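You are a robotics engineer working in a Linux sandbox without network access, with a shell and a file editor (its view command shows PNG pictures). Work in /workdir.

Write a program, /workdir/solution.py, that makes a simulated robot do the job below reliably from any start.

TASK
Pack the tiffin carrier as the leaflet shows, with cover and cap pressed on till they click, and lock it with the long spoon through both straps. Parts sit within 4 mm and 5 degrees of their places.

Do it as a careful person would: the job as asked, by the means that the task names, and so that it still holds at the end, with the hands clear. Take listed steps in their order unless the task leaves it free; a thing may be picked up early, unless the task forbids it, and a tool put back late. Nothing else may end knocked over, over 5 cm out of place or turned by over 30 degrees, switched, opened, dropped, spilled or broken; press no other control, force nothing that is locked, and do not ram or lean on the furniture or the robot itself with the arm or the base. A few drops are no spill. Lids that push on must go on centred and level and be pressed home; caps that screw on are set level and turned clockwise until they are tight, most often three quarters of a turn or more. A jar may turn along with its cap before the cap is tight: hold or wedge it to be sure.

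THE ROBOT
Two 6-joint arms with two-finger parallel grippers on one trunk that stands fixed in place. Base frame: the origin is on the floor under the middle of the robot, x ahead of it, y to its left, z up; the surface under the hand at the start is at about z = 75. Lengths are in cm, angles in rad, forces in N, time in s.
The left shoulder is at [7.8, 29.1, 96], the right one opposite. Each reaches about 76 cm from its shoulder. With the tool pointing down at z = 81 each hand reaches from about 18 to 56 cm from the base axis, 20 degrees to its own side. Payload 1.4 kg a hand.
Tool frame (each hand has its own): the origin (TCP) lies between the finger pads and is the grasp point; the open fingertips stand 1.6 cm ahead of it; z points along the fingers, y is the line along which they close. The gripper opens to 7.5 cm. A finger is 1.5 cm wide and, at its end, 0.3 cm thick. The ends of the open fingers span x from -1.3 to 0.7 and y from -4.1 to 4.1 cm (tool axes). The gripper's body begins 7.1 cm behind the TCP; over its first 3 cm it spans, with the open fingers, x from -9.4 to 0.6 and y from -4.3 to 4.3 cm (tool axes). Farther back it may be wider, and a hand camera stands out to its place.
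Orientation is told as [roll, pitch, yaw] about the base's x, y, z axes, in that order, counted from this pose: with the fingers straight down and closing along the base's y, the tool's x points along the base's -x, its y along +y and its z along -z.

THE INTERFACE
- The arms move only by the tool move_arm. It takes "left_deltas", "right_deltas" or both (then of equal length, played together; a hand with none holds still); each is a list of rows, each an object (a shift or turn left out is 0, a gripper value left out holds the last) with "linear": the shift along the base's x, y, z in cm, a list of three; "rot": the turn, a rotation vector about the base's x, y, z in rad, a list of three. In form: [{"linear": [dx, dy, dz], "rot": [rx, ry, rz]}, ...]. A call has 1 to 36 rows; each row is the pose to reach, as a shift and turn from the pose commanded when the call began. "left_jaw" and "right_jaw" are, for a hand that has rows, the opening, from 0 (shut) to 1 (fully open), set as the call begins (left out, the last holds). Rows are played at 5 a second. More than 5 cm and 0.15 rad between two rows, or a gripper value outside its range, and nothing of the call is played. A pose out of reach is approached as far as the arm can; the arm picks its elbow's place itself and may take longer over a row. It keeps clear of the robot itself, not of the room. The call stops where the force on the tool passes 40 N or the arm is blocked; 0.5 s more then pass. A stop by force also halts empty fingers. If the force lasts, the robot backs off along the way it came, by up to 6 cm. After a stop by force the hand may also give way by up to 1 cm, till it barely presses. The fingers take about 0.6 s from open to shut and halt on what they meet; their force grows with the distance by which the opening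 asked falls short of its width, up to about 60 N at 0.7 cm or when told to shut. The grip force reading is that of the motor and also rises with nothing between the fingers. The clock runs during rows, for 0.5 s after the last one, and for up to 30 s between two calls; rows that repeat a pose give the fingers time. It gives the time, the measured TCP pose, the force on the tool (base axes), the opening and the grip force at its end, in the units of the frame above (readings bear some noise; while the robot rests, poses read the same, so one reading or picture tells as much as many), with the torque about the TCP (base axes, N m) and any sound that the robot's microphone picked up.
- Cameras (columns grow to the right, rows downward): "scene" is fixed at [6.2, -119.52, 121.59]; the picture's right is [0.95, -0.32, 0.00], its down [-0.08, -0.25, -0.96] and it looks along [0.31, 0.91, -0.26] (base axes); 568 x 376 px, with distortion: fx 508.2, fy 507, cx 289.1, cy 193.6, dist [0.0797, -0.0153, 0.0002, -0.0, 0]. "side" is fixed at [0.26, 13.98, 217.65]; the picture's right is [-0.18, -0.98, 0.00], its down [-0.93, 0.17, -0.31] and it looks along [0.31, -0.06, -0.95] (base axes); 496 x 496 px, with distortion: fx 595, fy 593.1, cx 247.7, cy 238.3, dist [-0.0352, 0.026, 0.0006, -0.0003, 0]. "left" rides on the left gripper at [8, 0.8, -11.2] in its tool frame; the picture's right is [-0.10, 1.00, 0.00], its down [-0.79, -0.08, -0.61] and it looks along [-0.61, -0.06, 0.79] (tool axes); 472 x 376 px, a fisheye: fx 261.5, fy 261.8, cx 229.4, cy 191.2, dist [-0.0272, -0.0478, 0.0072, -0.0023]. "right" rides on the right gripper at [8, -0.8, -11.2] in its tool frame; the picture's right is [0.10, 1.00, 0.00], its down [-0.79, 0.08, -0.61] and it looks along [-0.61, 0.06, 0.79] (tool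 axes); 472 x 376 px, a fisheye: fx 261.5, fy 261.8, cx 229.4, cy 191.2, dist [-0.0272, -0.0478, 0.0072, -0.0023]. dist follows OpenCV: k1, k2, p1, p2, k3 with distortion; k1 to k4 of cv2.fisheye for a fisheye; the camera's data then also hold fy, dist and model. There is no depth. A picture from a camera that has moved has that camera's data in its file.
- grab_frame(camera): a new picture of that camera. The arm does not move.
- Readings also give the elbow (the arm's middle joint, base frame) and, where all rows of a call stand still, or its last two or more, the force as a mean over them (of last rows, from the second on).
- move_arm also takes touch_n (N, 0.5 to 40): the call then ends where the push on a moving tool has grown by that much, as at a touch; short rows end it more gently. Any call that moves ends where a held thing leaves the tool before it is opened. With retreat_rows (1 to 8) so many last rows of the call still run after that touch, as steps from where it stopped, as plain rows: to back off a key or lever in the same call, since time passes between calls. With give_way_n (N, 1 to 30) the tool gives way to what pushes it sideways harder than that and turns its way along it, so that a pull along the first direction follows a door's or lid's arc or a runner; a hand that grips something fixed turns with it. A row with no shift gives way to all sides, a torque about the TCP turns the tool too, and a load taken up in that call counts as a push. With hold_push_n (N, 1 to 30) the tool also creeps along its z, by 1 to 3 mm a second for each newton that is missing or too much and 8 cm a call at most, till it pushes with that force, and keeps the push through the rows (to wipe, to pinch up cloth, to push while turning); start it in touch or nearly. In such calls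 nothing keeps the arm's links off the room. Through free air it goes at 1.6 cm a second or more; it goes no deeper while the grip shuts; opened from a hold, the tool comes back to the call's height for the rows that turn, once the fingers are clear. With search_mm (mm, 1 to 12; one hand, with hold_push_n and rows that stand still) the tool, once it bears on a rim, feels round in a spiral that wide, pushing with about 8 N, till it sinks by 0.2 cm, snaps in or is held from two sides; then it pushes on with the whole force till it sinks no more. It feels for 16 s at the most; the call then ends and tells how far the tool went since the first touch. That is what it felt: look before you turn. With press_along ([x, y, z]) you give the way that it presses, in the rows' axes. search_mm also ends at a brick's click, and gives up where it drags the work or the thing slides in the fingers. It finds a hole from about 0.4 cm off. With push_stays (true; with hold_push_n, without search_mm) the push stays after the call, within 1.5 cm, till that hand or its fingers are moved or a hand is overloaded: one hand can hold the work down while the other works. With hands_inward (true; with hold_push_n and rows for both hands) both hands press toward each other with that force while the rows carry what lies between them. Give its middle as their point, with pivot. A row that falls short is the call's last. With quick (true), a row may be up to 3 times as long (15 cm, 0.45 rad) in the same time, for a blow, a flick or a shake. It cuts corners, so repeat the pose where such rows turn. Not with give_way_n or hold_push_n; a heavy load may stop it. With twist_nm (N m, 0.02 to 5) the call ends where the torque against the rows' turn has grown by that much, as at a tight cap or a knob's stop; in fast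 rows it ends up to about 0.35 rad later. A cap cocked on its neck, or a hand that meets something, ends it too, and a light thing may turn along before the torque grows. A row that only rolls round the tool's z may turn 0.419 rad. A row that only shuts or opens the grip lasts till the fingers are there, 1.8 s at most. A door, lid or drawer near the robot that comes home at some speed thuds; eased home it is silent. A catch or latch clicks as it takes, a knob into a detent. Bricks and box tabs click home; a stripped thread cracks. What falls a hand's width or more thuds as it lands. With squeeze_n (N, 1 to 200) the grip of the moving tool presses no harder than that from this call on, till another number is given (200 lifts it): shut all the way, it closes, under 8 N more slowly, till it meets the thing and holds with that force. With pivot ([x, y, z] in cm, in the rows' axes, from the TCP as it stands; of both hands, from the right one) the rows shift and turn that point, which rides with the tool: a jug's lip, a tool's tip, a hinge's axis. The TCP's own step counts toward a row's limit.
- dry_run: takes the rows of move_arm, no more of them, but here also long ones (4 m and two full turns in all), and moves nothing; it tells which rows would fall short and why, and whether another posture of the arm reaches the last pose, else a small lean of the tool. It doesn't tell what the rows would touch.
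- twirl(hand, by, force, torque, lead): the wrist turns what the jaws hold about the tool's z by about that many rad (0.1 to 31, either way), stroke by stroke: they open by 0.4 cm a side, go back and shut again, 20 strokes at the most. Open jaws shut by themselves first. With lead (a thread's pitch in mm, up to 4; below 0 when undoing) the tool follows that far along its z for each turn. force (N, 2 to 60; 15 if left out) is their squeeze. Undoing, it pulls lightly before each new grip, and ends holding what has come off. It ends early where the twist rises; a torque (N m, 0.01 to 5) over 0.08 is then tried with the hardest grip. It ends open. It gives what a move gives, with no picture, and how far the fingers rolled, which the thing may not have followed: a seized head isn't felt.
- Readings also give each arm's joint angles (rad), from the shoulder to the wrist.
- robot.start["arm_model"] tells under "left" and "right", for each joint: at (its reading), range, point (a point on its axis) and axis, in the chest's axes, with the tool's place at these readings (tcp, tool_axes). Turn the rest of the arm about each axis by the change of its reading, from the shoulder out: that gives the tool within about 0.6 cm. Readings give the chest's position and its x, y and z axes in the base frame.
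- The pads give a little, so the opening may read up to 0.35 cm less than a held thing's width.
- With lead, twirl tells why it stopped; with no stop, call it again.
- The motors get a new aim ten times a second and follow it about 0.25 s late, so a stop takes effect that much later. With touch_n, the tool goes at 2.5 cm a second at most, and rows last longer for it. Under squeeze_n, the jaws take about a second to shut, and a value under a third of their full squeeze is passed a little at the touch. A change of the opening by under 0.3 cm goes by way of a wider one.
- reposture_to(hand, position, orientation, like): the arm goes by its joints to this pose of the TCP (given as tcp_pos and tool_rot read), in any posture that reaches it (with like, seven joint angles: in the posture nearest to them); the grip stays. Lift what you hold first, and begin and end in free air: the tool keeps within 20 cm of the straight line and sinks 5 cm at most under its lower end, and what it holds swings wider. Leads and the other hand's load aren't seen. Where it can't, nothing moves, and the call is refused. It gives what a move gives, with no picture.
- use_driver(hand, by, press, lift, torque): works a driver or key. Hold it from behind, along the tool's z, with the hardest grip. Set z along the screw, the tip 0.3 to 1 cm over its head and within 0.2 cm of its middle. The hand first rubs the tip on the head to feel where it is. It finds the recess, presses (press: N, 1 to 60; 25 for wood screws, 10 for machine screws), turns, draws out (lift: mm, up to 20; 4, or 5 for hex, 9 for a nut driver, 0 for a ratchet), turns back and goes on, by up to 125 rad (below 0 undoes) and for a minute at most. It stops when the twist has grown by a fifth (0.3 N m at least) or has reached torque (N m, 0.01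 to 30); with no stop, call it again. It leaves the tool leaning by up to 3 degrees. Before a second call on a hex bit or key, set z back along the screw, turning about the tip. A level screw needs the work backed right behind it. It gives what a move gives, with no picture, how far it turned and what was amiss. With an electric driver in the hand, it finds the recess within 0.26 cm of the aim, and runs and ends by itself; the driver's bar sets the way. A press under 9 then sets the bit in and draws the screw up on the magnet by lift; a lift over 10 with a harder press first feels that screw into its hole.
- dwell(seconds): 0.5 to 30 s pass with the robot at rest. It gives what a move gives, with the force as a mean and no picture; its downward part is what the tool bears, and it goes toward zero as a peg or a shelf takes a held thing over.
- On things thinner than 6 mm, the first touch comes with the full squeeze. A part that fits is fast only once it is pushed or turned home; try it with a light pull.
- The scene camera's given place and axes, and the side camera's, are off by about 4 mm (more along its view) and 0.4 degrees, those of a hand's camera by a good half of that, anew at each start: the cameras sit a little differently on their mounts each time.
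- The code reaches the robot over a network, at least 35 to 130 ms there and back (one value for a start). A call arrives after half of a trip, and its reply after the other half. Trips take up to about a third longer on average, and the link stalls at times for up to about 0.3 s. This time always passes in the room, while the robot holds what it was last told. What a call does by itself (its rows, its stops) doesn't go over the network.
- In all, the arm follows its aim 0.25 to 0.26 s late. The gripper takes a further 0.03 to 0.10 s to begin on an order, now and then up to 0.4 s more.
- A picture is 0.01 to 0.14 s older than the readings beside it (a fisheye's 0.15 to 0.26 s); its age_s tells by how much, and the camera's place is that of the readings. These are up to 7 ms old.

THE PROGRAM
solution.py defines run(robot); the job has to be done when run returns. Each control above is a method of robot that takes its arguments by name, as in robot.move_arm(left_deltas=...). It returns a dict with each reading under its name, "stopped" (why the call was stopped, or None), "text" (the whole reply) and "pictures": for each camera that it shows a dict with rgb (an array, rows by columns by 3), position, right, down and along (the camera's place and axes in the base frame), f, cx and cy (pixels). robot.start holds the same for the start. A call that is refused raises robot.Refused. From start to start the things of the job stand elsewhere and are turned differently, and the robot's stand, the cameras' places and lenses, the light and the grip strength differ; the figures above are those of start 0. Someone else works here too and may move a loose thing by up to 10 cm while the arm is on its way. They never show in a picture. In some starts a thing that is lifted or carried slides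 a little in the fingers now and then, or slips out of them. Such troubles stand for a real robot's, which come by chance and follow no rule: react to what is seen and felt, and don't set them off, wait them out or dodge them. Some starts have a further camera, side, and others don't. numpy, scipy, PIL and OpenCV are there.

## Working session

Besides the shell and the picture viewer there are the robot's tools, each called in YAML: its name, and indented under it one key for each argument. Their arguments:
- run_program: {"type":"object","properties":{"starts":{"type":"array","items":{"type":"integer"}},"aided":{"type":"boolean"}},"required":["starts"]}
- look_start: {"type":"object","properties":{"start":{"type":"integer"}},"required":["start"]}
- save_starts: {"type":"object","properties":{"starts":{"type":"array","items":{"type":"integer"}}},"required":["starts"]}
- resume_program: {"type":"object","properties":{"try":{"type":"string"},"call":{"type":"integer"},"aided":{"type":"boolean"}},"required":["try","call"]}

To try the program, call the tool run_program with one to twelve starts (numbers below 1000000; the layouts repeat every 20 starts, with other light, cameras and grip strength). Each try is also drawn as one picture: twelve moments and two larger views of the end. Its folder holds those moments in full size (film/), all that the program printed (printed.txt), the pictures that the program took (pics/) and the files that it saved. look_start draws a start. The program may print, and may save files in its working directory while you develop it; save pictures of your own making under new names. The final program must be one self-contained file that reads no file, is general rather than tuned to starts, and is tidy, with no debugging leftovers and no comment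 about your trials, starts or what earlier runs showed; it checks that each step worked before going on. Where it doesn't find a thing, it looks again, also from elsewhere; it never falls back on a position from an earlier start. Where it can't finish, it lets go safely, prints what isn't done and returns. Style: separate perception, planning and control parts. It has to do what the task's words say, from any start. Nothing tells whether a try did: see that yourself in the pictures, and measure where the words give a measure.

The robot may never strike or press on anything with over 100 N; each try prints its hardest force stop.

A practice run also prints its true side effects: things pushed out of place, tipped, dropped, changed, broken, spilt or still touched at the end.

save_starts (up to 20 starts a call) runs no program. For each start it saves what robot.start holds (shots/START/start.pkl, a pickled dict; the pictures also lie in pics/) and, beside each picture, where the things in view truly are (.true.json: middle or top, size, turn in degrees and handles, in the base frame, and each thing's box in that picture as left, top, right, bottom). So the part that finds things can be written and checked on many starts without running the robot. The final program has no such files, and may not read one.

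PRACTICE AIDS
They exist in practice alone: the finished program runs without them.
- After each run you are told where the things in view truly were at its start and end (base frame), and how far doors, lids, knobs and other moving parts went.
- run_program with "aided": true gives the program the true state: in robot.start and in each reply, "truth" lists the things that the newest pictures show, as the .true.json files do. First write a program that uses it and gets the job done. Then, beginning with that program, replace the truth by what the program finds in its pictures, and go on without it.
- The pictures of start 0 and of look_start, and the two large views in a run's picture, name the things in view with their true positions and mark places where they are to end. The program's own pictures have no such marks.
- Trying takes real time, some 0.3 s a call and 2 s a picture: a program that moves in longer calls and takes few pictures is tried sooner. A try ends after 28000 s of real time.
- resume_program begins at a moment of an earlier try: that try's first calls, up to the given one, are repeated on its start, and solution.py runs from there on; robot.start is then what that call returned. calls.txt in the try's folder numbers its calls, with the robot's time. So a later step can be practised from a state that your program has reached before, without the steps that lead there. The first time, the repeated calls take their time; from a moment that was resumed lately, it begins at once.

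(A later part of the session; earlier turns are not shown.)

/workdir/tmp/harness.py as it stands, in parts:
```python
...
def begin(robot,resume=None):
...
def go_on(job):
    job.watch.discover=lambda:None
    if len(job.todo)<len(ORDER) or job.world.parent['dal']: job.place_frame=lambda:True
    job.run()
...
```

```bash
cd /workdir; cat src/k_arm.py src/l_rig.py src/m_watch.py
```

```text
# ======================================================================================
# Control 1: an arm that follows joint paths in spite of its friction.
# ======================================================================================

class Friction:
    """A moving joint stops short of its command by a load's share plus a drag against its way."""
    SCATTER = np.array([2.0, 2.8, 3.2, 3.0, 3.0, 2.5]) * 1e-3

    def __init__(self):
        self.terms = np.array([[0, 0, 0, 0, 0, 0], [5, 13, 11, 8.5, 7, 7.5]]).T * 1e-3
        self.spread = np.tile(np.diag([3e-3, 2.5e-3]) ** 2, (6, 1, 1))

    def lag(self, side):
        return self.terms[:, 0] + side * self.terms[:, 1]

    def doubt(self, load, drag=0.0):
        self.spread[:, 0, 0] += np.square(load)
        self.spread[:, 1, 1] += np.square(drag)

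    def learn(self, lag, side, moved):
        for j in np.flatnonzero(moved):
            row = np.array([1.0, side[j]])
            variance = row @ self.spread[j] @ row + self.SCATTER[j] ** 2
            gain = self.spread[j] @ row / variance
            self.terms[j] += gain * np.clip(lag[j] - row @ self.terms[j], -3 * np.sqrt(variance), 3 * np.sqrt(variance))
            self.spread[j] -= np.outer(gain, row @ self.spread[j])


class Arm:
    MOST_ROWS, FULL_OPENING, STILL = 36, 7.5, 0.002
    STIFFNESS = np.array([80, 80, 80, 10, 10, 10.0])

    def __init__(self, robot, hand):
        self.robot, self.hand = robot, hand
        self.kinematics = Kinematics(robot.start, hand)
        self.friction = Friction()
        self.side, self.bend, self.astray, self.clicked = np.zeros(6), np.zeros(6), False, False
        self.load, self.load_centre = 0.0, np.zeros(3)
        self.read(robot.start)
        self.command = self.joints.copy()

    def read(self, reply):
        def value(name):
            return reply[self.hand + '_' + name]
        self.reading = value('tcp_pos'), value('tool_rot'), value('joint angles')
        axes = Rotation.from_euler('xyz', value('tool_rot')).as_matrix() @ TOOL_DOWN
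        self.joints = self.kinematics.solve(pose(value('tcp_pos'), axes))
        self.opening, self.force = float(value('opening')), np.array(value('force'), float)

    def posture(self):
        return Posture(self.joints, self.side, self.opening, self.load)

    def send(self, commands, opening=None, **options):
        """Plays joint commands, one a row; returns why it stopped early, or None."""
        start = self.kinematics.tool(self.command)
        options[self.hand + '_deltas'] = [
            {'linear': (T[:3, 3] - start[:3, 3]).tolist(), 'rot': turn_of(T[:3, :3] @ start[:3, :3].T).tolist()}
            for T in self.kinematics.tool(np.array(commands))]
        if opening is not None:
            options[self.hand + '_jaw'] = float(np.clip(opening / self.FULL_OPENING, 0, 1))
        try:
            reply = self.robot.move_arm(**options)
        except self.robot.Refused as refusal:
            self.astray = True
            return str(refusal)
        self.read(reply)
        self.command = np.array(commands[-1])
        self.clicked |= bool(re.search(r'heard:.*(snap|click)', reply['text']))
        stopped = reply.get('stopped') or ('out of reach' in reply['text'] and 'the %s hand fell short' % self.hand)
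        if stopped:
            self.command, self.bend, self.astray = self.joints.copy(), np.zeros(6), True
            self.friction.doubt(0.008)
        return stopped or None

    def lead_for(self, joints, force, point):
        """How far the commands must lead the soft joints for an upward force (N) at a point of the tool."""
        tool, points, axes = self.kinematics.chain(joints)
        return 0.01 * force * np.cross(axes, apply(tool, point) - points)[:, 2] / self.STIFFNESS

    def follow(self, path, play, free=True, **options):
        """Leads each joint by its lag, play and load, so that the links follow the path. In free air the lags are learnt."""
        before, farthest = self.joints, self.joints + play * self.side
        command, commands, run = self.command - self.bend, [], np.zeros(6)
        for links in path:
            step = links - farthest
            moving = (np.abs(step) > self.STILL) | ((step * self.side > 0) & (run > 0))
            run = np.where(moving, np.where(step * self.side > 0, run, 0) + np.abs(step), run)
            self.side = np.where(moving, np.sign(step), self.side)
            farthest = np.where(moving, links, farthest)
            command = np.where(moving, links - play * self.side + self.friction.lag(self.side), command)
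            self.bend = self.lead_for(links, 9.81 * self.load, self.load_centre)
            commands.append(command + self.bend)
        stopped = self.send(commands + commands[-1:], **options)
        travel = min(1.0, float(np.linalg.norm(self.joints - before)))
        self.friction.doubt(2.5e-3 * np.sqrt(travel) + 2e-4, 1e-3 * np.sqrt(travel))
        if free and not stopped:
            self.friction.learn(command - self.joints, self.side, run > 0.007)
        return stopped

    def grip(self, opening, rows=4, **options):
        return self.send([self.command] * rows, opening, **options)

    def press(self, force, point):
        """Stays in place and presses down with a force (N) at a point of the tool."""
        bend = self.lead_for(self.joints, -force, point)
        commands = list(np.linspace(self.command, self.command + bend - self.bend, 7)[1:])
        self.bend = bend
        return self.send(commands + commands[-1:])

    def bear(self, load, centre=(0, 0, 0)):
        """From now on the hand carries this mass (kg), with its centre at this point of the tool."""
        self.friction.doubt(0.3 * self.lead_for(self.joints, 9.81 * (load - self.load), centre))
        self.load, self.load_centre = load, np.array(centre, float)

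    def recall(self):
        """After a stop the commanded pose is unknown; this sets it to where the arm is."""
        position, orientation, like = self.reading
        joints, self.astray = self.joints.copy(), False
        try:
            self.read(self.robot.reposture_to(hand=self.hand, position=position, orientation=orientation, like=like))
        except self.robot.Refused:
            return
        self.command, self.bend = joints, np.zeros(6)
        self.friction.terms[:, 0] = 0
        self.friction.doubt(0.004)


# ======================================================================================
# Control 2: moving the hands to true poses in the room, and looking.
# ======================================================================================

class Trouble(Exception):
    """A step did not go as planned and has to be taken up afresh."""


class Rig:
    SUBSETS = [list(joints) for count in (1, 2, 3, 4, 6) for joints in itertools.combinations(range(6), count)]

    def __init__(self, robot):
        self.robot = robot
        self.arms = {hand: Arm(robot, hand) for hand in HANDS}
        mounts = {hand: inverse(arm.kinematics.tool(arm.joints)) @ Picture(hand, robot.start['pictures'][hand]).given
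                  for hand, arm in self.arms.items()}
        self.world = World({hand: arm.kinematics for hand, arm in self.arms.items()}, mounts, self.postures())
        self.planner = Planner(self.world)

    def postures(self):
        return {hand: arm.posture() for hand, arm in self.arms.items()}

    def sync(self):
        self.world.assume(self.postures())

    def look(self, hand):
        picture = Picture(hand, self.robot.grab_frame(camera=hand)['pictures'][hand])
        arm = self.arms[hand]
        arm.joints = arm.kinematics.solve(picture.given @ inverse(self.world.mounts[hand]))
        self.sync()
        return View(picture, self.postures())

    def _links(self, hand, tools):
        """The joint angles, with their play but without the other errors, that bring the tool to true poses."""
        world, arm = self.world, self.arms[hand]
        joints = self.planner.joints(hand, tools)
        first, last = (world.joint_error(hand, Posture(at, np.zeros(6), 0, arm.load)) for at in (arm.joints, joints[-1]))
        return joints - first - np.linspace(0, 1, len(joints))[:, None] * (last - first)

    def _follow(self, hand, links, **options):
        stopped = self.arms[hand].follow(links, self.world.errors[hand][World.PLAY], **options)
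        self.sync()
        return stopped

    def play(self, hand, tools, speed, **options):
        """Moves through poses, the first of them the present one, at a speed in cm a row; returns why it stopped, or None."""
        links = self._links(hand, tools)
        effort = np.maximum(np.linalg.norm(np.diff(tools[:, :3, 3], axis=0), axis=1), 40 * np.linalg.norm(np.diff(links, axis=0), axis=1))
        way = np.append(0, np.cumsum(effort + 1e-9))
        parts = int(way[-1] / speed / 28) + 1
        rows = int(way[-1] / speed / parts) + 4
        pace = np.minimum(np.minimum(np.arange(rows) + 1, np.arange(rows)[::-1] + 1), 4)
        for part in range(parts):
            at = (part + np.cumsum(pace) / pace.sum()) * way[-1] / parts
            stopped = self._follow(hand, np.stack([np.interp(at, way, column) for column in links.T], -1), **options)
            if stopped:
                return stopped
        return None

    def line(self, hand, target, speed=1.5, **options):
        start = self.world.pose(hand)
        return self.play(hand, np.array([blend(start, target, s) for s in np.linspace(0, 1, 12)]), speed, **options)

    def go(self, hand, target, speed=1.5, **options):
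        stopped = self.line(hand, target, speed, **options)
        if stopped:
            raise Trouble(stopped)

    def sweep(self, hand, target):
        """Moves high above everything, where no route is needed."""
        start, end = (self.planner.joints(hand, tool) for tool in (self.world.pose(hand), target))
        self.play(hand, self.world.stand(hand) @ self.world.kinematics[hand].tool(np.linspace(start, end, 12)), 3.2)

    def steady(self, hand):
        if self.arms[hand].astray:
            self.arms[hand].recall()
            self.sync()

    def travel(self, hand, target, opening=None):
        arm = self.arms[hand]
        self.steady(hand)
        tools = self.planner.route(hand, target, max(arm.opening, opening or 0))
        if tools is None:
            raise Trouble('no clear way for the %s hand' % hand)
        stopped = self.play(hand, tools, 2.2 if arm.load else 3.2, opening=opening)
        if stopped:
            raise Trouble(stopped)

    def grip(self, hand, opening, **options):
        stopped = self.arms[hand].grip(opening, **options)
        self.sync()
        return stopped

    def press(self, hand, force, point):
        stopped = self.arms[hand].press(force, point)
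        self.sync()
        return stopped

    def offset(self, hand, target, focus):
        """The twist, at a pose that rides with the tool, that is still missing to a target."""
        return twist_between(self.world.pose(hand) @ focus, target @ focus)

    def trim(self, hand, target, focus, tolerances, onward, tries=10):
        """Sticking joints can't creep: backs off those that matter and brings them up again, from the side that suits the way onward.
        Tells whether the hand had to move."""
        arm, world = self.arms[hand], self.world
        for attempt in range(tries + 1):
            miss = self.offset(hand, target, focus) / tolerances
            jacobian = arm.kinematics.jacobian(arm.joints)
            coming = np.linalg.solve(jacobian, np.append(world.pose(hand)[:3, :3].T @ onward, np.zeros(3)))
            slopes = adjoint(inverse(focus)) @ jacobian / np.array(tolerances)[:, None]
            best, steps = miss @ miss, None
            if best < 1 + 0.3 * attempt or attempt == tries:
                break
            for subset in self.SUBSETS:
                part = slopes[:, subset]
                step = np.linalg.solve(part.T @ part + np.eye(len(subset)) / 0.05 ** 2, part.T @ miss)
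                cost = np.square(miss - part @ step).sum() + 0.3 * np.square(part * Friction.SCATTER[subset]).sum()
                if cost < best:
                    best, steps = cost, np.zeros(6)
                    steps[subset] = step
            if steps is None:
                break
            sides = np.where(np.abs(coming) > 0.004, np.sign(coming), np.where(np.abs(steps) > 0.009, np.sign(steps), arm.side + (arm.side == 0)))
            goal = arm.joints + world.errors[hand][World.PLAY] * arm.side + steps
            back = np.where(steps == 0, 0, np.where(steps * sides > 0.009, steps, 0.011 * sides))
            stopped = self._follow(hand, [goal - share * back for share in (1, 1, 0.6, 0.3, 0)])
            if stopped:
                raise Trouble(stopped)
        return attempt > 0


# ======================================================================================
# Control 3: keeping track of the things.
# ======================================================================================

SURVEY = [(24, 46, 103, 0.2, 0.12), (36, 38, 102, 0.0, 0.5), (26, 20, 103, 0.1, 0.1), (35, 10, 102, -0.15, 0.5), (27, 6, 102, -0.6, 0.15)]
SEARCH_ORDER = BOARDS + ('lid', 'cap', 'dal', 'rice', 'bread', 'cover', 'pot', 'frame', 'spoon')


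def survey_pose(hand, x, y, z, yaw, lean):
    side = 1 if hand == 'left' else -1
    return pose((x, side * y, z), tool_axes(side * yaw, lean))


class Watch:
    def __init__(self, rig):
        self.rig, self.world, self.planner, self.finder = rig, rig.world, rig.planner, Finder(rig.world)
        self.lost = set()

    def park(self, hand):
        target = survey_pose(hand, *SURVEY[0])
        if np.linalg.norm((self.world.pose(hand) - target)[:3, 3]) > 5:
            self.rig.travel(hand, target)

    def survey(self, shift=0.0):
        """Views of the whole work place from high above it."""
        views = []
        self.rig.sweep('right', survey_pose('right', *SURVEY[0]))
        for hand, stops in (('left', SURVEY[::-1]), ('right', SURVEY)):
            for x, y, z, yaw, lean in stops:
                self.rig.sweep(hand, survey_pose(hand, x + shift, y, z, yaw, lean + 0.03 * shift))
                views.append(self.rig.look(hand))
        return views

    def discover(self):
        views = []
        for shift in (0, 3, -3):
            views += self.survey(shift)
            for name in SEARCH_ORDER:
                if name not in self.world.local and not self.finder.find(name, views) and name in BOARDS:
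                    break
            if len(self.world.local) == len(SEARCH_ORDER):
                self.planner.fixtures = apply(self.world.pose('spoon'), SPOON_RESTS)
                return
            self.rig.sweep('right', survey_pose('right', *SURVEY[0]))
        raise Trouble('not found: ' + ', '.join(name for name in SEARCH_ORDER if name not in self.world.local))

    def track(self, view, name):
        """Fits a thing where it is expected, or near there if that is plainly better; returns the agreement, None if out of sight."""
        world = self.world
        fit = world.fit(view, name)
        if fit is None:
            return None
        for size in (0.25, 0.8):
            if agreement(fit) > 0.86 or world.parent[name] not in (None, *HANDS):
                break
            trial = world.copy()
            trial.shake(name, size)
            wider = trial.fit(view, name)
            if agreement(wider) > max(agreement(fit) + 0.08, 0.68) and wider.count > 0.7 * fit.count:
                world.adopt(trial)
                fit = wider
        if agreement(fit) > GOOD:
            world.accept(view, name, fit)
        return agreement(fit)

    def observe(self, view, names):
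        """Follows the named things closely and the others as far as they agree; returns the agreements of the named ones."""
        world = self.world
        agreements = [self.track(view, name) or 0.0 for name in names]
        for name in [name for name in world.local if name not in names and name not in self.lost]:
            fit = world.fit(view, name)
            if agreement(fit) > 0.7:
                world.accept(view, name, fit)
            elif fit and fit.share() < 0.4 and fit.count > 60 and world.parent[name] is None and name not in BOARDS + ('frame',):
                if not self.finder.find(name, [view], world.pose(name)[:3, 3]):
                    self.lost.add(name)
        return agreements

    def glance(self, hands, *names):
        """Looks with these hands; returns the named things that none of them saw."""
        best = np.max([self.observe(self.rig.look(hand), names) for hand in hands], 0)
        return [name for name, value in zip(names, best) if value <= GOOD]

    def views_of(self, point, distance, count):
        """Views of a point from different sides, one after the other, by the nearer free hand first."""
        free = [hand for hand in HANDS if not self.world.children(hand)]
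        for hand in sorted(free, key=lambda h: np.linalg.norm(self.world.kinematics[h].base - point)):
            if other_hand(hand) in free:
                self.park(other_hand(hand))
            for tool in self.planner.viewpoints(hand, point, distance, count):
                if self.planner.route(hand, tool, self.rig.arms[hand].opening) is not None:
                    self.rig.travel(hand, tool)
                    yield self.rig.look(hand)

    def locate(self, name):
        """Looks for a thing that is not where it was, first around there and then everywhere; tells whether it was found."""
        place, views = self.world.pose(name)[:3, 3], []
        high = name == 'frame' or self.finder.in_carrier(name, place)
        for view in self.views_of(place + Z * high * (TABLE + 6 - place[2]), 26, 3):
            views.append(view)
            if len(views) > 1 and self.finder.find(name, views, place):
                return True
        if not self.world.held():
            for hand in HANDS:
                self.park(hand)
            views += self.survey()
        return self.finder.find(name, views, place) or self.finder.find(name, views)

    def catch_up(self):
        """Finds the lost things again, the frame first; the loose ones can wait while a hand is full."""
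        for name in sorted(self.lost, key=lambda name: name != 'frame'):
            if name == 'frame' or not self.world.held():
                if not self.locate(name):
                    raise Trouble('the %s was not found' % name)
                self.lost.discard(name)
                if name != 'frame' and self.world.pose(name)[2, 3] > TABLE + 0.1 and self.finder.in_carrier(name, self.world.pose(name)[:3, 3]):
                    self.world.attach(name, SEATS[name][0])
```

```bash
cd /workdir; cat src/n_fitting.py src/o_handling.py src/p_job.py
```

```text
# ======================================================================================
# Control 4: bringing a held part to its seat, by sight.
# ======================================================================================

class Fitting:
    STRIDE, SHORT, DEEP, TRIES = 3.5, 0.5, 0.9, 6
    FORCES = (7, 13, 20, 27)

    def __init__(self, watch, transfer):
        self.watch, self.rig, self.world = watch, watch.rig, watch.world
        self.name, self.hand, self.base = transfer.name, transfer.hand, SEATS[transfer.name][0]
        self.seat = inverse(self.world.pose(self.base)) @ transfer.goal
        self.way, self.length = unit(run_up(self.name)), float(np.linalg.norm(run_up(self.name)))
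        self.eyes = [self.hand]

    def aim(self, distance):
        """The tool's pose that has the part this far before its seat."""
        return self.world.pose(self.base) @ self.seat @ pose(self.way * distance) @ inverse(self.world.local[self.name])

    def misses(self, points):
        """How far some points of the part are from their places."""
        return apply(inverse(self.world.pose(self.base) @ self.seat) @ self.world.pose(self.name), points) - points

    def ahead(self, points=np.zeros((1, 3))):
        return float((self.misses(points) @ self.way).max())

    def on_the_way(self):
        miss = self.misses(np.zeros(3))
        return np.linalg.norm(miss - self.ahead() * self.way) < 1.5 and -1 < self.ahead() < self.length

    def look(self):
        unseen = self.watch.glance(self.eyes, *dict.fromkeys((self.name, 'frame', self.base)))
        if self.name in unseen:
            raise Trouble('the %s is not seen in the hand' % self.name)
        return not {'frame', self.base} <= set(unseen)

    def move(self, distance, speed=0.6):
        touching = distance < gates_of(self.name)[0][0]
        stopped = self.rig.line(self.hand, self.aim(distance), speed, free=not touching)
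        if stopped:
            raise Trouble(stopped)
        if touching:
            self.world.shake('frame', 0.04)
            self.world.shake(self.name, 0.04)
        self.look()

    def advance(self, distance):
        for step in np.linspace(self.ahead(), distance, int(abs(self.ahead() - distance) / self.STRIDE) + 2)[1:]:
            self.move(step)
            if self.ahead() > step + 1.0:
                raise Trouble('the %s is held up' % self.name)

    def pass_gate(self, gate, points):
        """Lines up before a narrow place and goes in; backs off and lines up again if the part is held up."""
        if self.ahead(points) < gate - 0.35:
            return
        if self.name == 'spoon':
            tolerances = (0.3, 0.1, 0.05, 0.06, 0.02, 0.02)
        else:
            tolerances = (0.06, 0.06, 0.3, 0.025, 0.025, 0.5) if self.name in ROUND else (0.05, 0.15, 0.3, 0.03, 0.02, 0.03)
        for _ in range(self.TRIES):
            self.advance(gate + self.SHORT)
            for _ in range(3):
                focus = self.world.local[self.name] @ pose(points.mean(0))
                onward = -(self.world.pose(self.name)[:3, :3] @ self.way)
                if not self.rig.trim(self.hand, self.aim(gate + self.SHORT), focus, tolerances, onward):
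                    break
                self.look()
            self.move(max(gate - self.DEEP, -0.3), 0.35)
            if self.ahead(points) < gate - 0.35:
                return
        raise Trouble('the %s does not go in' % self.name)

    def press(self):
        """Presses ever harder till the part clicks, then eases off."""
        arm, centre = self.rig.arms[self.hand], self.world.local[self.name][:3, 3]
        for force in self.FORCES:
            if arm.clicked or self.rig.press(self.hand, force, centre):
                break
        if not arm.astray:
            self.rig.press(self.hand, 1.0, centre)
        if not arm.clicked:
            raise Trouble('the %s did not click' % self.name)

    def bring_in(self):
        rig, arm = self.rig, self.rig.arms[self.hand]
        if not self.on_the_way():
            rig.travel(self.hand, self.aim(self.length))
            self.world.shake(self.name, 0.08)
            self.world.shake('frame', 0.04)
        if self.name == 'spoon':
            self.post_lookout()
        if not self.look():
            self.watch.lost.add('frame')
            raise Trouble('the carrier is not where it was')
        arm.clicked = False
        for gate, points in gates_of(self.name):
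            self.pass_gate(gate, points)
        if self.ahead() > 1.0:
            self.advance(0.6)
        if self.name == 'spoon':
            for _ in range(self.TRIES):
                if abs(self.ahead()) > 0.12:
                    self.move(0, 0.35)
            return
        arm.bear(0.0)
        self.move(-0.3, 0.35)
        if self.ahead() > 0.35:
            raise Trouble('the %s does not go home' % self.name)
        if self.name in PRESSED:
            self.press()

    def withdraw(self):
        if self.on_the_way():
            self.rig.go(self.hand, self.world.pose(self.hand) @ self.world.local[self.name] @ pose(self.way * (self.length - self.ahead()))
                        @ inverse(self.world.local[self.name]), 0.6, free=False)

    def post_lookout(self):
        """Has the other hand's camera watch the slots from the side."""
        world, planner, other = self.world, self.rig.planner, other_hand(self.hand)
        seat = world.pose(self.base) @ self.seat
        swept = np.vstack([planner.arm_points(self.hand) - seat[:3, 0] * gone for gone in np.linspace(0, self.ahead(), 4)])
        for tool in planner.viewpoints(other, seat[:3, 3], 21, 3, seat[:3, 0], swept):
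            if planner.route(other, tool, self.rig.arms[other].opening) is not None:
                self.rig.travel(other, tool)
                self.eyes = [other, self.hand]
                return


# ======================================================================================
# Control 5: taking things up and putting them down.
# ======================================================================================

class Handling:
    def __init__(self, watch):
        self.watch, self.rig, self.world, self.planner = watch, watch.rig, watch.world, watch.planner
        self.fitting, self.clicked, self.put_down = None, set(), set()

    def confirm(self, hand, name):
        self.world.shake(name, 0.08)
        if self.watch.glance([hand], name):
            self.watch.lost.add(name)
            raise Trouble('the %s is not where it was' % name)

    def holds(self, hand, name):
        return max(0.12, WIDTHS[name] - 1.0) < self.rig.arms[hand].opening < WIDTHS[name] + 0.6

    def is_home(self, name):
        """Whether a part was last seen at its seat, and clicked if it has to."""
        if self.world.parent[name] != SEATS[name][0] or name in self.watch.lost or (name in PRESSED and name not in self.clicked):
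            return False
        shift, turned = seat_error(name, self.world.local[name])
        return name in PRESSED or (shift < 0.36 and turned < 0.075)

    def pick(self, transfer):
        rig, world, name, hand, grip = self.rig, self.world, transfer.name, transfer.hand, transfer.grip

        def above(height):
            return world.pose(name) @ pose(Z * height) @ grip
        self.watch.park(other_hand(hand))
        clear = cloud_of(name)[:, 2].max() - apply(grip, (0.7, 0, 1.6))[2] + 0.8
        top = max(self.planner.lift(name), clear + 1)
        rig.travel(hand, above(top), WIDTHS[name] + GRIP_SPARE)
        self.confirm(hand, name)
        for height in np.linspace(top, clear, int((top - clear) / 5.5) + 2)[1:]:
            rig.go(hand, above(height))
            self.confirm(hand, name)
        rig.trim(hand, above(clear), np.eye(4), (0.15, 0.1, 0.3, 0.03, 0.03, 0.02), -Z)
        rig.go(hand, above(0.9), 0.8)
        shallow = name == 'spoon' and apply(grip, (0.7, 0, 1.6))[2] > -0.4
        rig.go(hand, above(-0.25 if shallow else 0), 0.5, free=not shallow)
        rig.grip(hand, 0)
        if not self.holds(hand, name):
            self.watch.lost.add(name)
            raise Trouble('the fingers missed the %s' % name)
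        loose = world.parent[name] is None
        world.attach(name, hand)
        world.shake(name, 0.15)
        rig.arms[hand].bear(MASSES[name], apply(world.local[name], Z))
        if loose:
            rig.go(hand, shifted(world.pose(hand), Z * (1.2 if name == 'frame' else 2.5)), 0.8)
        if self.watch.glance([hand], name):
            raise Trouble('the %s is not seen in the hand' % name)

    def release(self, hand, name, parent):
        rig, world = self.rig, self.world
        world.attach(name, parent)
        rig.arms[hand].bear(0.0)
        rig.grip(hand, rig.arms[hand].opening + RELEASE_SPARE)
        world.shake(name, 0.1)

    def set_down(self, transfer):
        rig, world, name, hand = self.rig, self.world, transfer.name, transfer.hand

        def above(height):
            return shifted(transfer.goal, Z * height) @ inverse(world.local[name])
        rig.travel(hand, above(1.5))
        self.watch.glance([hand], name)
        if free_room(name, transfer.goal[None], self.planner.obstacles())[0] < 0.5:
            raise Trouble('the spot for the %s is no longer free' % name)
        rig.go(hand, above(0.3), 0.5)
        rig.arms[hand].bear(0.0)
        rig.go(hand, above(-0.3), 0.4, free=False)
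        self.release(hand, name, None)
        self.put_down.add(name)
        if name == 'spoon':
            world.lower(name, 0.3)
        rig.go(hand, shifted(world.pose(hand), Z * Planner.HOVER))
        self.confirm(hand, name)
        world.settle(name)

    def seat(self, transfer):
        self.fitting = Fitting(self.watch, transfer)
        self.fitting.bring_in()
        self.leave_seated()

    def leave_seated(self):
        """Lets go of a part at its seat, draws the hand away and looks how the part sits."""
        fitting, self.fitting = self.fitting, None
        name, hand = fitting.name, fitting.hand
        if self.rig.arms[hand].clicked:
            self.clicked.add(name)
        self.release(hand, name, fitting.base)
        unseen = self.watch.glance(fitting.eyes, name, 'frame')
        self.rig.go(hand, shifted(self.world.pose(hand), Z * self.planner.lift(name)), 1.0)
        if name in self.watch.glance(fitting.eyes, name, 'frame') and name in unseen:
            self.watch.lost.add(name)

    def recover(self):
        """After a trouble: finds out what the hands still hold, and gets them up into free air."""
        rig, world = self.rig, self.world
        for hand in HANDS:
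            rig.steady(hand)
            for name in world.children(hand):
                rig.grip(hand, 0)
                if not self.holds(hand, name):
                    rig.arms[hand].bear(0.0)
                    world.lower(name, 3.0)
                    self.watch.lost.add(name)
        fitting = self.fitting
        if fitting and world.parent[fitting.name] == fitting.hand:
            if fitting.name in PRESSED and rig.arms[fitting.hand].clicked:
                self.leave_seated()
            else:
                fitting.withdraw()
        self.fitting = None
        for hand in HANDS:
            if not world.children(hand):
                rig.grip(hand, max(rig.arms[hand].opening, 1.5))
                rise = self.planner.headroom(hand)
                if rise > 0:
                    rig.go(hand, shifted(world.pose(hand), Z * rise), 1.0)


# ======================================================================================
# The job.
# ======================================================================================

class Job:
    ATTEMPTS = 14

    def __init__(self, robot):
        self.rig = Rig(robot)
        self.world, self.planner, self.watch = self.rig.world, self.rig.planner, Watch(self.rig)
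        self.hands = Handling(self.watch)
        self.todo, self.transfer = list(ORDER), None

    def run(self):
        try:
            self.watch.discover()
            self.persist(self.place_frame)
            while self.todo:
                self.persist(self.pack, self.todo[0])
                del self.todo[0]
            self.persist(self.inspect)
        except Trouble as trouble:
            print('Stopped:', trouble)
            self.let_go()
        print('Not done: ' + ', '.join(self.todo) if self.todo else 'The carrier is packed and locked.')

    def persist(self, step, *arguments):
        """Repeats a step till it reports that its aim is met, clearing up after each trouble."""
        troubled = False
        for _ in range(self.ATTEMPTS):
            try:
                if troubled:
                    self.hands.recover()
                    troubled = False
                self.watch.catch_up()
                if step(*arguments):
                    return
            except Trouble as trouble:
                print('Taking it up again:', trouble)
                troubled = True
                if self.transfer:
                    self.planner.distrust(self.transfer)
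                    self.transfer = None
        raise Trouble('too many attempts')

    def carry_out(self, transfer):
        self.transfer = transfer
        if transfer is None:
            raise Trouble('no way to go on was found')
        if self.world.parent[transfer.name] not in HANDS:
            self.hands.pick(transfer)
            if transfer.final:
                return
        if transfer.final:
            self.hands.seat(transfer)
        else:
            self.hands.set_down(transfer)
        self.transfer = None

    def place_frame(self):
        """Gets the frame to a place where all parts can be brought to it."""
        if self.transfer is None and 'frame' in self.hands.put_down and self.planner.stands_level('frame'):
            return True
        transfer = self.planner.toward_station()
        if transfer is None and self.world.parent['frame'] is None:
            return True
        self.carry_out(transfer)
        return False

    def pack(self, name):
        if self.hands.is_home(name):
            return True
        self.carry_out(self.planner.toward_seat(name))
        return False

    def inspect(self):
        """A last look at the finished carrier, with the hands clear of it."""
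        if not self.pack('spoon'):
            return False
        for view in self.watch.views_of(self.world.pose('lid')[:3, 3], 24, 1):
            self.watch.observe(view, ['frame', 'lid', 'spoon'])
        for hand in HANDS:
            self.watch.park(hand)
        self.todo = [name for name in ORDER if not self.hands.is_home(name)]
        return 'spoon' not in self.todo

    def let_go(self):
        """Puts down whatever is held and takes both hands away."""
        for _ in range(3):
            try:
                self.hands.recover()
                for name in self.world.held():
                    self.carry_out(self.planner.to_spot(name))
                for hand in HANDS:
                    self.watch.park(hand)
                return
            except Trouble as trouble:
                print('While letting go:', trouble)


def run(robot):
    Job(robot).run()
```

```bash
cd /workdir; cat > tmp/build.sh <<'E'
#!/bin/bash
cat /workdir/src/*.py > /workdir/solution.py; python3 -m pyflakes /workdir/solution.py 2>/dev/null; wc /workdir/solution.py
E
cat > tmp/devsol.sh <<'E'
#!/bin/bash
# devsol.sh  [RUN CALL]
if [ -z "$1" ]; then
cat > /workdir/solution.py <<F
import sys; sys.path.insert(0,'/workdir/tmp')
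from harness import *
def run(robot):
    job,_=begin(robot); job.run()
F
else
cat > /workdir/solution.py <<F
import sys; sys.path.insert(0,'/workdir/tmp')
from harness import *
def run(robot):
    job,_=begin(robot,('$1',$2)); go_on(job)
F
fi
E
chmod +x tmp/*.sh; tmp/devsol.sh; cat solution.py; cat tmp/q2.py; free -m
```

```text
import sys; sys.path.insert(0,'/workdir/tmp')
from harness import *
def run(robot):
    job,_=begin(robot); job.run()
from dev import *
from multiprocessing import Pool
def one(st):
    W,views=survey_data(st); E,L=pickle.load(open('cal.pkl','rb'))[st]; W.errors=E
    for n,T in L.items(): W.put(n,T,spread_of(.05,.05,.003,.01))
    P=Planner(W); P.fixtures=apply(W.pose('spoon'),SPOON_RESTS); out='%2d '%(st%20); t0=time.time()
    def do(t):
        if t.final: b=SEATS[t.name][0]; W.put(t.name,inverse(W.pose(b))@t.goal,spread_of(.05,.05,.003,.01),b)
        else: W.put(t.name,t.goal,spread_of(.05,.05,.003,.01)); t.name=='spoon' and W.lower('spoon',.3)
        return ' %s%s:%.1f'%(t.name,t.hand[0].upper(),t.cost)+('' if t.final else '->(%.0f,%.0f,%.0f,%.0f)'%(*t.goal[:3,3],np.degrees(yaw_of(t.goal))))
    for _ in range(4):
        t=P.toward_station()
        if t is None: break
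        out+=do(t)
        if t.name=='frame': break
    out+=' |'
    for n in ORDER:
        for _ in range(3):
            t=P.toward_seat(n)
            if t is None: out+=' %s NONE'%n; b=SEATS[n][0]; W.put(n,seat_poses(n)[0],spread_of(.05,.05,.003,.01),b); break
            out+=do(t)
            if t.final: break
    return out+' %.0fs'%(time.time()-t0)
if __name__=='__main__':
    with Pool(2) as p:
        for r in p.imap(one,[20+int(a) for a in sys.argv[1:]] or range(20,40)): print(r,flush=True)
               total        used        free      shared  buff/cache   available
Mem:            3984         256        3781          13         142        3728
Swap:              0           0           0
```

run_program:
  starts: [20,21,22,24,26,29]
  aided: true

```text
start 20: the program ran to its end; ended at 1617 s after 895 calls; force stops 0; side effects: tf spoon is still touched; picture: runs/025_start20/film.png
truly, at the start (base frame, cm): carrier frame middle [47.6, 3.5, 82.6], turned -116.0 degrees; dal tin middle [33.0, 21.8, 77.8], turned -93.0 degrees; rice tin middle [32.0, -16.4, 77.8], turned -171.0 degrees; bread tin middle [32.5, 36.6, 77.8], turned 92.0 degrees; pickle pot middle [45.6, 44.7, 77.1], turned 26.0 degrees; carrier lid middle [33.6, -33.9, 77.8], turned 72.0 degrees; locking spoon middle [48.0, -21.5, 76.9], turned -90.0 degrees; dal cover middle [33.1, 2.6, 75.7], turned 23.0 degrees; pot cap middle [42.5, 33.5, 76.3], turned -20.0 degrees; first tiffin board middle [39.2, 29.4, 75.4], turned -93.0 degrees; tumbler middle [58.0, 19.5, 79.6], turned -90.0 degrees; teaspoon middle [54.5, 33.0, 75.7], turned -84.0 degrees; second tiffin board middle [42.0, -23.5, 76.0], turned -90.0 degrees; mug middle [71.5, 17.5,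 79.7], turned 110.0 degrees
truly, at the end (base frame, cm): carrier frame middle [45.4, -1.5, 82.6], turned -21.0 degrees; dal tin middle [45.3, -1.6, 77.4], turned -21.0 degrees; rice tin middle [45.3, -1.6, 81.4], turned 159.0 degrees; bread tin middle [45.4, -1.4, 85.4], turned -21.0 degrees; pickle pot middle [45.4, -1.4, 85.1], turned 3.0 degrees; carrier lid middle [45.4, -1.4, 89.4], turned 159.0 degrees; locking spoon middle [29.8, 4.4, 88.2], turned 160.0 degrees; dal cover middle [45.3, -1.6, 78.4], turned 16.0 degrees; pot cap middle [45.4, -1.4, 86.2], turned -41.0 degrees; tumbler middle [58.0, 19.5, 79.6], turned -90.0 degrees; first tiffin board middle [39.2, 29.4, 75.4], turned -93.0 degrees; teaspoon middle [54.5, 33.0, 75.7], turned -84.0 degrees; bread crumb middle [66.0, 5.0, 75.2], turned -90.0 degrees; bread crumb middle [66.7, 6.1, 75.2], turned 10.0 degrees; mug middle [71.5, 17.5, 79.7], turned 110.0 degrees; second tiffin board middle [42.0, -23.5, 76.0], turned -90.0 degrees
Taking it up again: the right hand fell short
Taking it up again: the right hand fell short
Taking it up again: the right hand fell short
Taking it up again: the right hand fell short
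Taking it up again: the right hand fell short
Taking it up again: the right hand fell short
Taking it up again: the right hand fell short
Taking it up again: the right hand fell short
Taking it up again: the right hand fell short
Taking it up again: the right hand fell short
Taking it up again: the right hand fell short
Taking it up again: the right hand fell short
Taking it up again: the right hand fell short
Stopped: too many attempts
While letting go: no way to go on was found
While letting go: no way to go on was found
While letting go: no way to go on was found
Not done: spoon

start 21: the program ran to its end; ended at 1484 s after 884 calls; force stops 0; side effects: none; picture: runs/025_start21/film.png
truly, at the start (base frame, cm): carrier frame middle [44.0, -6.3, 82.6], turned 14.0 degrees; dal tin middle [40.1, 13.0, 77.8], turned -90.0 degrees; rice tin middle [36.5, -22.6, 77.8], turned 155.0 degrees; bread tin middle [37.9, 31.3, 77.8], turned 144.0 degrees; pickle pot middle [51.1, 27.9, 77.1], turned -116.0 degrees; carrier lid middle [38.9, -42.0, 77.8], turned -24.0 degrees; locking spoon middle [52.9, -31.0, 76.9], turned -87.0 degrees; dal cover middle [52.3, 12.5, 76.5], turned -90.0 degrees; pot cap middle [50.1, 37.7, 76.1], turned -169.0 degrees; first tiffin board middle [45.8, 21.0, 75.4], turned -90.0 degrees; second tiffin board middle [47.0, -33.2, 76.0], turned -87.0 degrees; teaspoon middle [59.5, 23.0, 75.7], turned -84.0 degrees; tumbler middle [63.0, 9.5, 79.6], turned -90.0 degrees
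truly, at the end (base frame, cm): carrier frame middle [36.5, -3.8, 82.6], turned -23.0 degrees; dal tin middle [36.6, -3.9, 77.4], turned -23.0 degrees; rice tin middle [36.4, -3.8, 81.4], turned 157.0 degrees; bread tin middle [36.4, -3.7, 85.4], turned 157.0 degrees; pickle pot middle [36.4, -3.7, 85.1], turned 57.0 degrees; carrier lid middle [36.5, -3.7, 89.4], turned -22.0 degrees; locking spoon middle [35.2, -3.2, 88.3], turned 158.0 degrees; dal cover middle [36.6, -3.9, 78.4], turned 112.0 degrees; pot cap middle [36.4, -3.7, 86.2], turned 19.0 degrees; holder cap middle [35.4, -58.4, 76.4], turned -49.0 degrees; toothpick holder middle [37.8, -56.1, 76.4], turned -46.0 degrees; second tiffin board middle [47.0, -33.2, 76.0], turned -87.0 degrees; curry plate middle [39.6, -71.7, 76.4], turned -50.0 degrees; first tiffin board middle [45.8, 21.0, 75.4], turned -90.0 degrees
Taking it up again: the lid does not go in
Taking it up again: the lid does not go in
Taking it up again: the right hand fell short
Taking it up again: the right hand fell short
Taking it up again: the right hand fell short
Taking it up again: the right hand fell short
Taking it up again: the right hand fell short
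Taking it up again: the right hand fell short
Taking it up again: the right hand fell short
Taking it up again: the right hand fell short
The carrier is packed and locked.

start 22: the program ran to its end; ended at 841 s after 416 calls; force stops 0; side effects: none; picture: runs/025_start22/film.png
truly, at the start (base frame, cm): carrier frame middle [54.4, 4.1, 82.6], turned -32.0 degrees; dal tin middle [41.9, 23.4, 77.8], turned 11.0 degrees; rice tin middle [39.6, -10.8, 77.8], turned -91.0 degrees; bread tin middle [40.2, 48.0, 77.8], turned -68.0 degrees; pickle pot middle [57.5, 52.3, 76.3], turned 177.0 degrees; carrier lid middle [46.1, -33.7, 77.8], turned 94.0 degrees; locking spoon middle [54.9, -21.3, 76.9], turned -85.0 degrees; dal cover middle [40.1, 5.4, 75.7], turned -82.0 degrees; pot cap middle [45.8, 35.1, 76.3], turned 117.0 degrees; holder cap middle [35.5, -48.4, 76.4], turned -49.0 degrees; toothpick holder middle [37.9, -46.1, 76.4], turned -46.0 degrees; first tiffin board middle [44.6, 32.5, 75.4], turned -89.0 degrees; curry plate middle [39.6, -61.7, 76.4], turned -50.0 degrees; tumbler middle [63.0, 19.5, 79.6], turned -90.0 degrees; teaspoon middle [59.5, 33.0, 75.7], turned -84.0 degrees; second tiffin board middle [49.1, -23.9, 76.0], turned -85.0 degrees
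truly, at the end (base frame, cm): carrier frame middle [39.4, 5.1, 82.6], turned 1.0 degrees; dal tin middle [39.4, 5.2, 77.4], turned 1.0 degrees; rice tin middle [39.3, 5.1, 81.4], turned 1.0 degrees; bread tin middle [39.3, 5.3, 85.4], turned -179.0 degrees; pickle pot middle [39.3, 5.3, 85.1], turned 88.0 degrees; carrier lid middle [39.4, 5.2, 89.4], turned -179.0 degrees; locking spoon middle [55.8, -21.5, 77.0], turned -90.0 degrees; dal cover middle [39.4, 5.2, 78.4], turned -80.0 degrees; pot cap middle [39.3, 5.3, 86.2], turned -61.0 degrees; holder cap middle [35.5, -48.4, 76.4], turned -49.0 degrees; toothpick holder middle [37.9, -46.1, 76.4], turned -46.0 degrees; curry plate middle [39.6, -61.7, 76.4], turned -50.0 degrees; first tiffin board middle [44.6, 32.5, 75.4], turned -89.0 degrees; jug lid middle [58.2, -70.2, 97.0], turned 28.0 degrees; second tiffin board middle [49.0, -23.9, 76.0], turned -85.0 degrees
Taking it up again: row 1 steps farther than a row can; nothing moved
Taking it up again: the fingers missed the spoon
Taking it up again: no way to go on was found
Taking it up again: no way to go on was found
Taking it up again: no way to go on was found
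Taking it up again: no way to go on was found
Taking it up again: no way to go on was found
Taking it up again: no way to go on was found
Taking it up again: no way to go on was found
Taking it up again: no way to go on was found
Taking it up again: no way to go on was found
Taking it up again: no way to go on was found
Taking it up again: no way to go on was found
Taking it up again: no way to go on was found
Taking it up again: no way to go on was found
Stopped: too many attempts
Not done: spoon

start 24: the program ran to its end; ended at 1515 s after 606 calls; force stops 0; side effects: none; picture: runs/025_start24/film.png
truly, at the start (base frame, cm): carrier frame middle [41.9, -6.7, 82.6], turned 35.0 degrees; dal tin middle [32.7, 25.0, 77.8], turned -122.0 degrees; rice tin middle [34.3, -23.8, 77.8], turned -121.0 degrees; bread tin middle [40.4, 43.5, 77.0], turned -162.0 degrees; pickle pot middle [53.0, 36.4, 76.9], turned -14.0 degrees; carrier lid middle [35.0, -43.5, 77.8], turned 88.0 degrees; locking spoon middle [49.2, -32.8, 76.9], turned -95.0 degrees; dal cover middle [47.3, 12.5, 76.5], turned -90.0 degrees; pot cap middle [37.6, 7.7, 76.3], turned 153.0 degrees; second tiffin board middle [43.0, -34.2, 76.0], turned -95.0 degrees; first tiffin board middle [40.8, 21.0, 75.4], turned -90.0 degrees; tumbler middle [58.0, 9.5, 79.6], turned -90.0 degrees; teaspoon middle [54.5, 23.0, 75.7], turned -84.0 degrees
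truly, at the end (base frame, cm): carrier frame middle [39.4, -5.0, 82.6], turned 2.0 degrees; dal tin middle [39.4, -5.0, 77.4], turned -178.0 degrees; rice tin middle [39.3, -5.1, 81.4], turned -178.0 degrees; bread tin middle [39.3, -5.0, 85.4], turned -179.0 degrees; pickle pot middle [59.2, 15.4, 76.8], turned -77.0 degrees; carrier lid middle [35.0, -43.5, 77.8], turned 88.0 degrees; locking spoon middle [49.2, -32.8, 76.9], turned -95.0 degrees; dal cover middle [39.4, -5.0, 78.4], turned -89.0 degrees; pot cap middle [37.6, 7.7, 76.3], turned 153.0 degrees; toothpick holder middle [32.8, -56.1, 76.4], turned -46.0 degrees; holder cap middle [30.4, -58.4, 76.4], turned -49.0 degrees; second tiffin board middle [43.0, -34.2, 76.0], turned -95.0 degrees; curry plate middle [34.6, -71.7, 76.4], turned -50.0 degrees; first tiffin board middle [40.8, 21.0, 75.4], turned -90.0 degrees
Taking it up again: stopped in row 8 (left hand): the held thing left the tool; the commanded pose is now the measured one
Taking it up again: the pot was not found
Taking it up again: the pot was not found
Taking it up again: the pot was not found
Taking it up again: the pot was not found
Taking it up again: the pot was not found
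Taking it up again: the pot was not found
Taking it up again: the pot was not found
Taking it up again: the pot was not found
Taking it up again: the pot was not found
Taking it up again: the pot was not found
Taking it up again: the pot was not found
Taking it up again: the pot was not found
Stopped: too many attempts
Not done: pot, cap, lid, spoon

start 26: the program ran to its end; ended at 554 s after 270 calls; force stops 0; side effects: none; picture: runs/025_start26/film.png
truly, at the start (base frame, cm): carrier frame middle [46.0, -4.2, 82.6], turned -75.0 degrees; dal tin middle [37.6, 14.5, 77.8], turned -2.0 degrees; rice tin middle [29.7, -18.4, 77.8], turned -71.0 degrees; bread tin middle [41.3, 43.6, 77.6], turned 159.0 degrees; pickle pot middle [24.7, 44.9, 76.3], turned 1.0 degrees; carrier lid middle [28.7, -38.1, 77.8], turned -140.0 degrees; locking spoon middle [45.0, -27.9, 76.9], turned -94.0 degrees; dal cover middle [31.9, 0.5, 75.7], turned -74.0 degrees; pot cap middle [23.5, 30.1, 76.1], turned 170.0 degrees; first tiffin board middle [35.8, 26.0, 75.4], turned -90.0 degrees; tumbler middle [53.0, 14.5, 79.6], turned -90.0 degrees; teaspoon middle [49.5, 28.0, 75.7], turned -84.0 degrees; second tiffin board middle [38.9, -29.6, 76.0], turned -94.0 degrees; mug middle [66.5, 12.5, 79.7], turned 110.0 degrees
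truly, at the end (base frame, cm): carrier frame middle [42.9, 2.4, 82.6], turned -74.0 degrees; dal tin middle [42.9, 2.5, 77.4], turned -74.0 degrees; rice tin middle [42.7, 2.5, 81.4], turned -74.0 degrees; bread tin middle [42.7, 2.5, 85.4], turned 106.0 degrees; pickle pot middle [42.7, 2.4, 85.1], turned -119.0 degrees; carrier lid middle [28.7, -38.1, 77.8], turned -140.0 degrees; locking spoon middle [45.0, -27.9, 76.9], turned -94.0 degrees; dal cover middle [42.9, 2.5, 78.4], turned 47.0 degrees; pot cap middle [23.5, 30.1, 76.1], turned 170.0 degrees; toothpick holder middle [27.8, -51.1, 76.4], turned -46.0 degrees; holder cap middle [25.4, -53.4, 76.4], turned -49.0 degrees; curry plate middle [29.6, -66.7, 76.4], turned -50.0 degrees; second tiffin board middle [38.9, -29.6, 76.0], turned -94.0 degrees; first tiffin board middle [35.8, 26.0, 75.4], turned -90.0 degrees; jug lid middle [48.2, -75.2, 97.0], turned 28.0 degrees; water jug middle [46.0, -76.4, 85.9], turned 28.0 degrees
Taking it up again: the frame is not where it was
Taking it up again: the right hand fell short
Taking it up again: the right hand fell short
Taking it up again: the right hand fell short
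Taking it up again: the right hand fell short
Taking it up again: the right hand fell short
Taking it up again: the right hand fell short
Taking it up again: the right hand fell short
Taking it up again: the right hand fell short
Taking it up again: the right hand fell short
Taking it up again: the right hand fell short
Taking it up again: the right hand fell short
Taking it up again: the right hand fell short
Taking it up again: the right hand fell short
Taking it up again: the right hand fell short
Stopped: too many attempts
Not done: cap, lid, spoon

start 29: the program ran to its end; ended at 1130 s after 578 calls; force stops 0; side effects: none; picture: runs/025_start29/film.png
truly, at the start (base frame, cm): carrier frame middle [52.3, -13.0, 82.6], turned 12.0 degrees; dal tin middle [45.1, 3.0, 77.8], turned -90.0 degrees; rice tin middle [48.1, -28.0, 77.8], turned 21.0 degrees; bread tin middle [47.6, 22.3, 77.8], turned -95.0 degrees; pickle pot middle [57.6, 31.2, 76.3], turned -1.0 degrees; carrier lid middle [51.8, -52.9, 77.8], turned 167.0 degrees; locking spoon middle [62.4, -39.5, 76.9], turned -90.0 degrees; dal cover middle [57.3, 2.5, 76.5], turned -90.0 degrees; pot cap middle [37.7, 13.6, 75.9], turned -116.0 degrees; second tiffin board middle [56.4, -41.5, 76.0], turned -90.0 degrees; first tiffin board middle [50.8, 11.0, 75.4], turned -90.0 degrees
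truly, at the end (base frame, cm): carrier frame middle [42.0, -11.4, 82.6], turned -112.0 degrees; dal tin middle [41.9, -11.3, 77.4], turned -112.0 degrees; rice tin middle [41.9, -11.3, 81.4], turned 68.0 degrees; bread tin middle [41.9, -11.4, 85.4], turned -112.0 degrees; pickle pot middle [41.8, -11.4, 85.1], turned -38.0 degrees; carrier lid middle [42.1, -11.4, 89.4], turned -113.0 degrees; locking spoon middle [62.4, -39.5, 76.9], turned -90.0 degrees; dal cover middle [41.9, -11.3, 78.4], turned -143.0 degrees; pot cap middle [41.8, -11.4, 86.2], turned 83.0 degrees; toothpick holder middle [42.8, -66.1, 76.4], turned -46.0 degrees; holder cap middle [40.4, -68.4, 76.4], turned -49.0 degrees; second tiffin board middle [56.4, -41.5, 76.0], turned -90.0 degrees
Taking it up again: the cover is not where it was
Taking it up again: the rice does not go in
Taking it up again: stopped in row 8 (left hand): the held thing left the tool; the commanded pose is now the measured one
Taking it up again: the spoon is not where it was
Taking it up again: the spoon is not where it was
Taking it up again: no way to go on was found
Taking it up again: no way to go on was found
Taking it up again: no way to go on was found
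Taking it up again: no way to go on was found
Taking it up again: no way to go on was found
Taking it up again: no way to go on was found
Taking it up again: no way to go on was found
Taking it up again: no way to go on was found
Taking it up again: no way to go on was found
Taking it up again: no way to go on was found
Taking it up again: no way to go on was found
Taking it up again: no way to go on was found
Stopped: too many attempts
Not done: spoon
```

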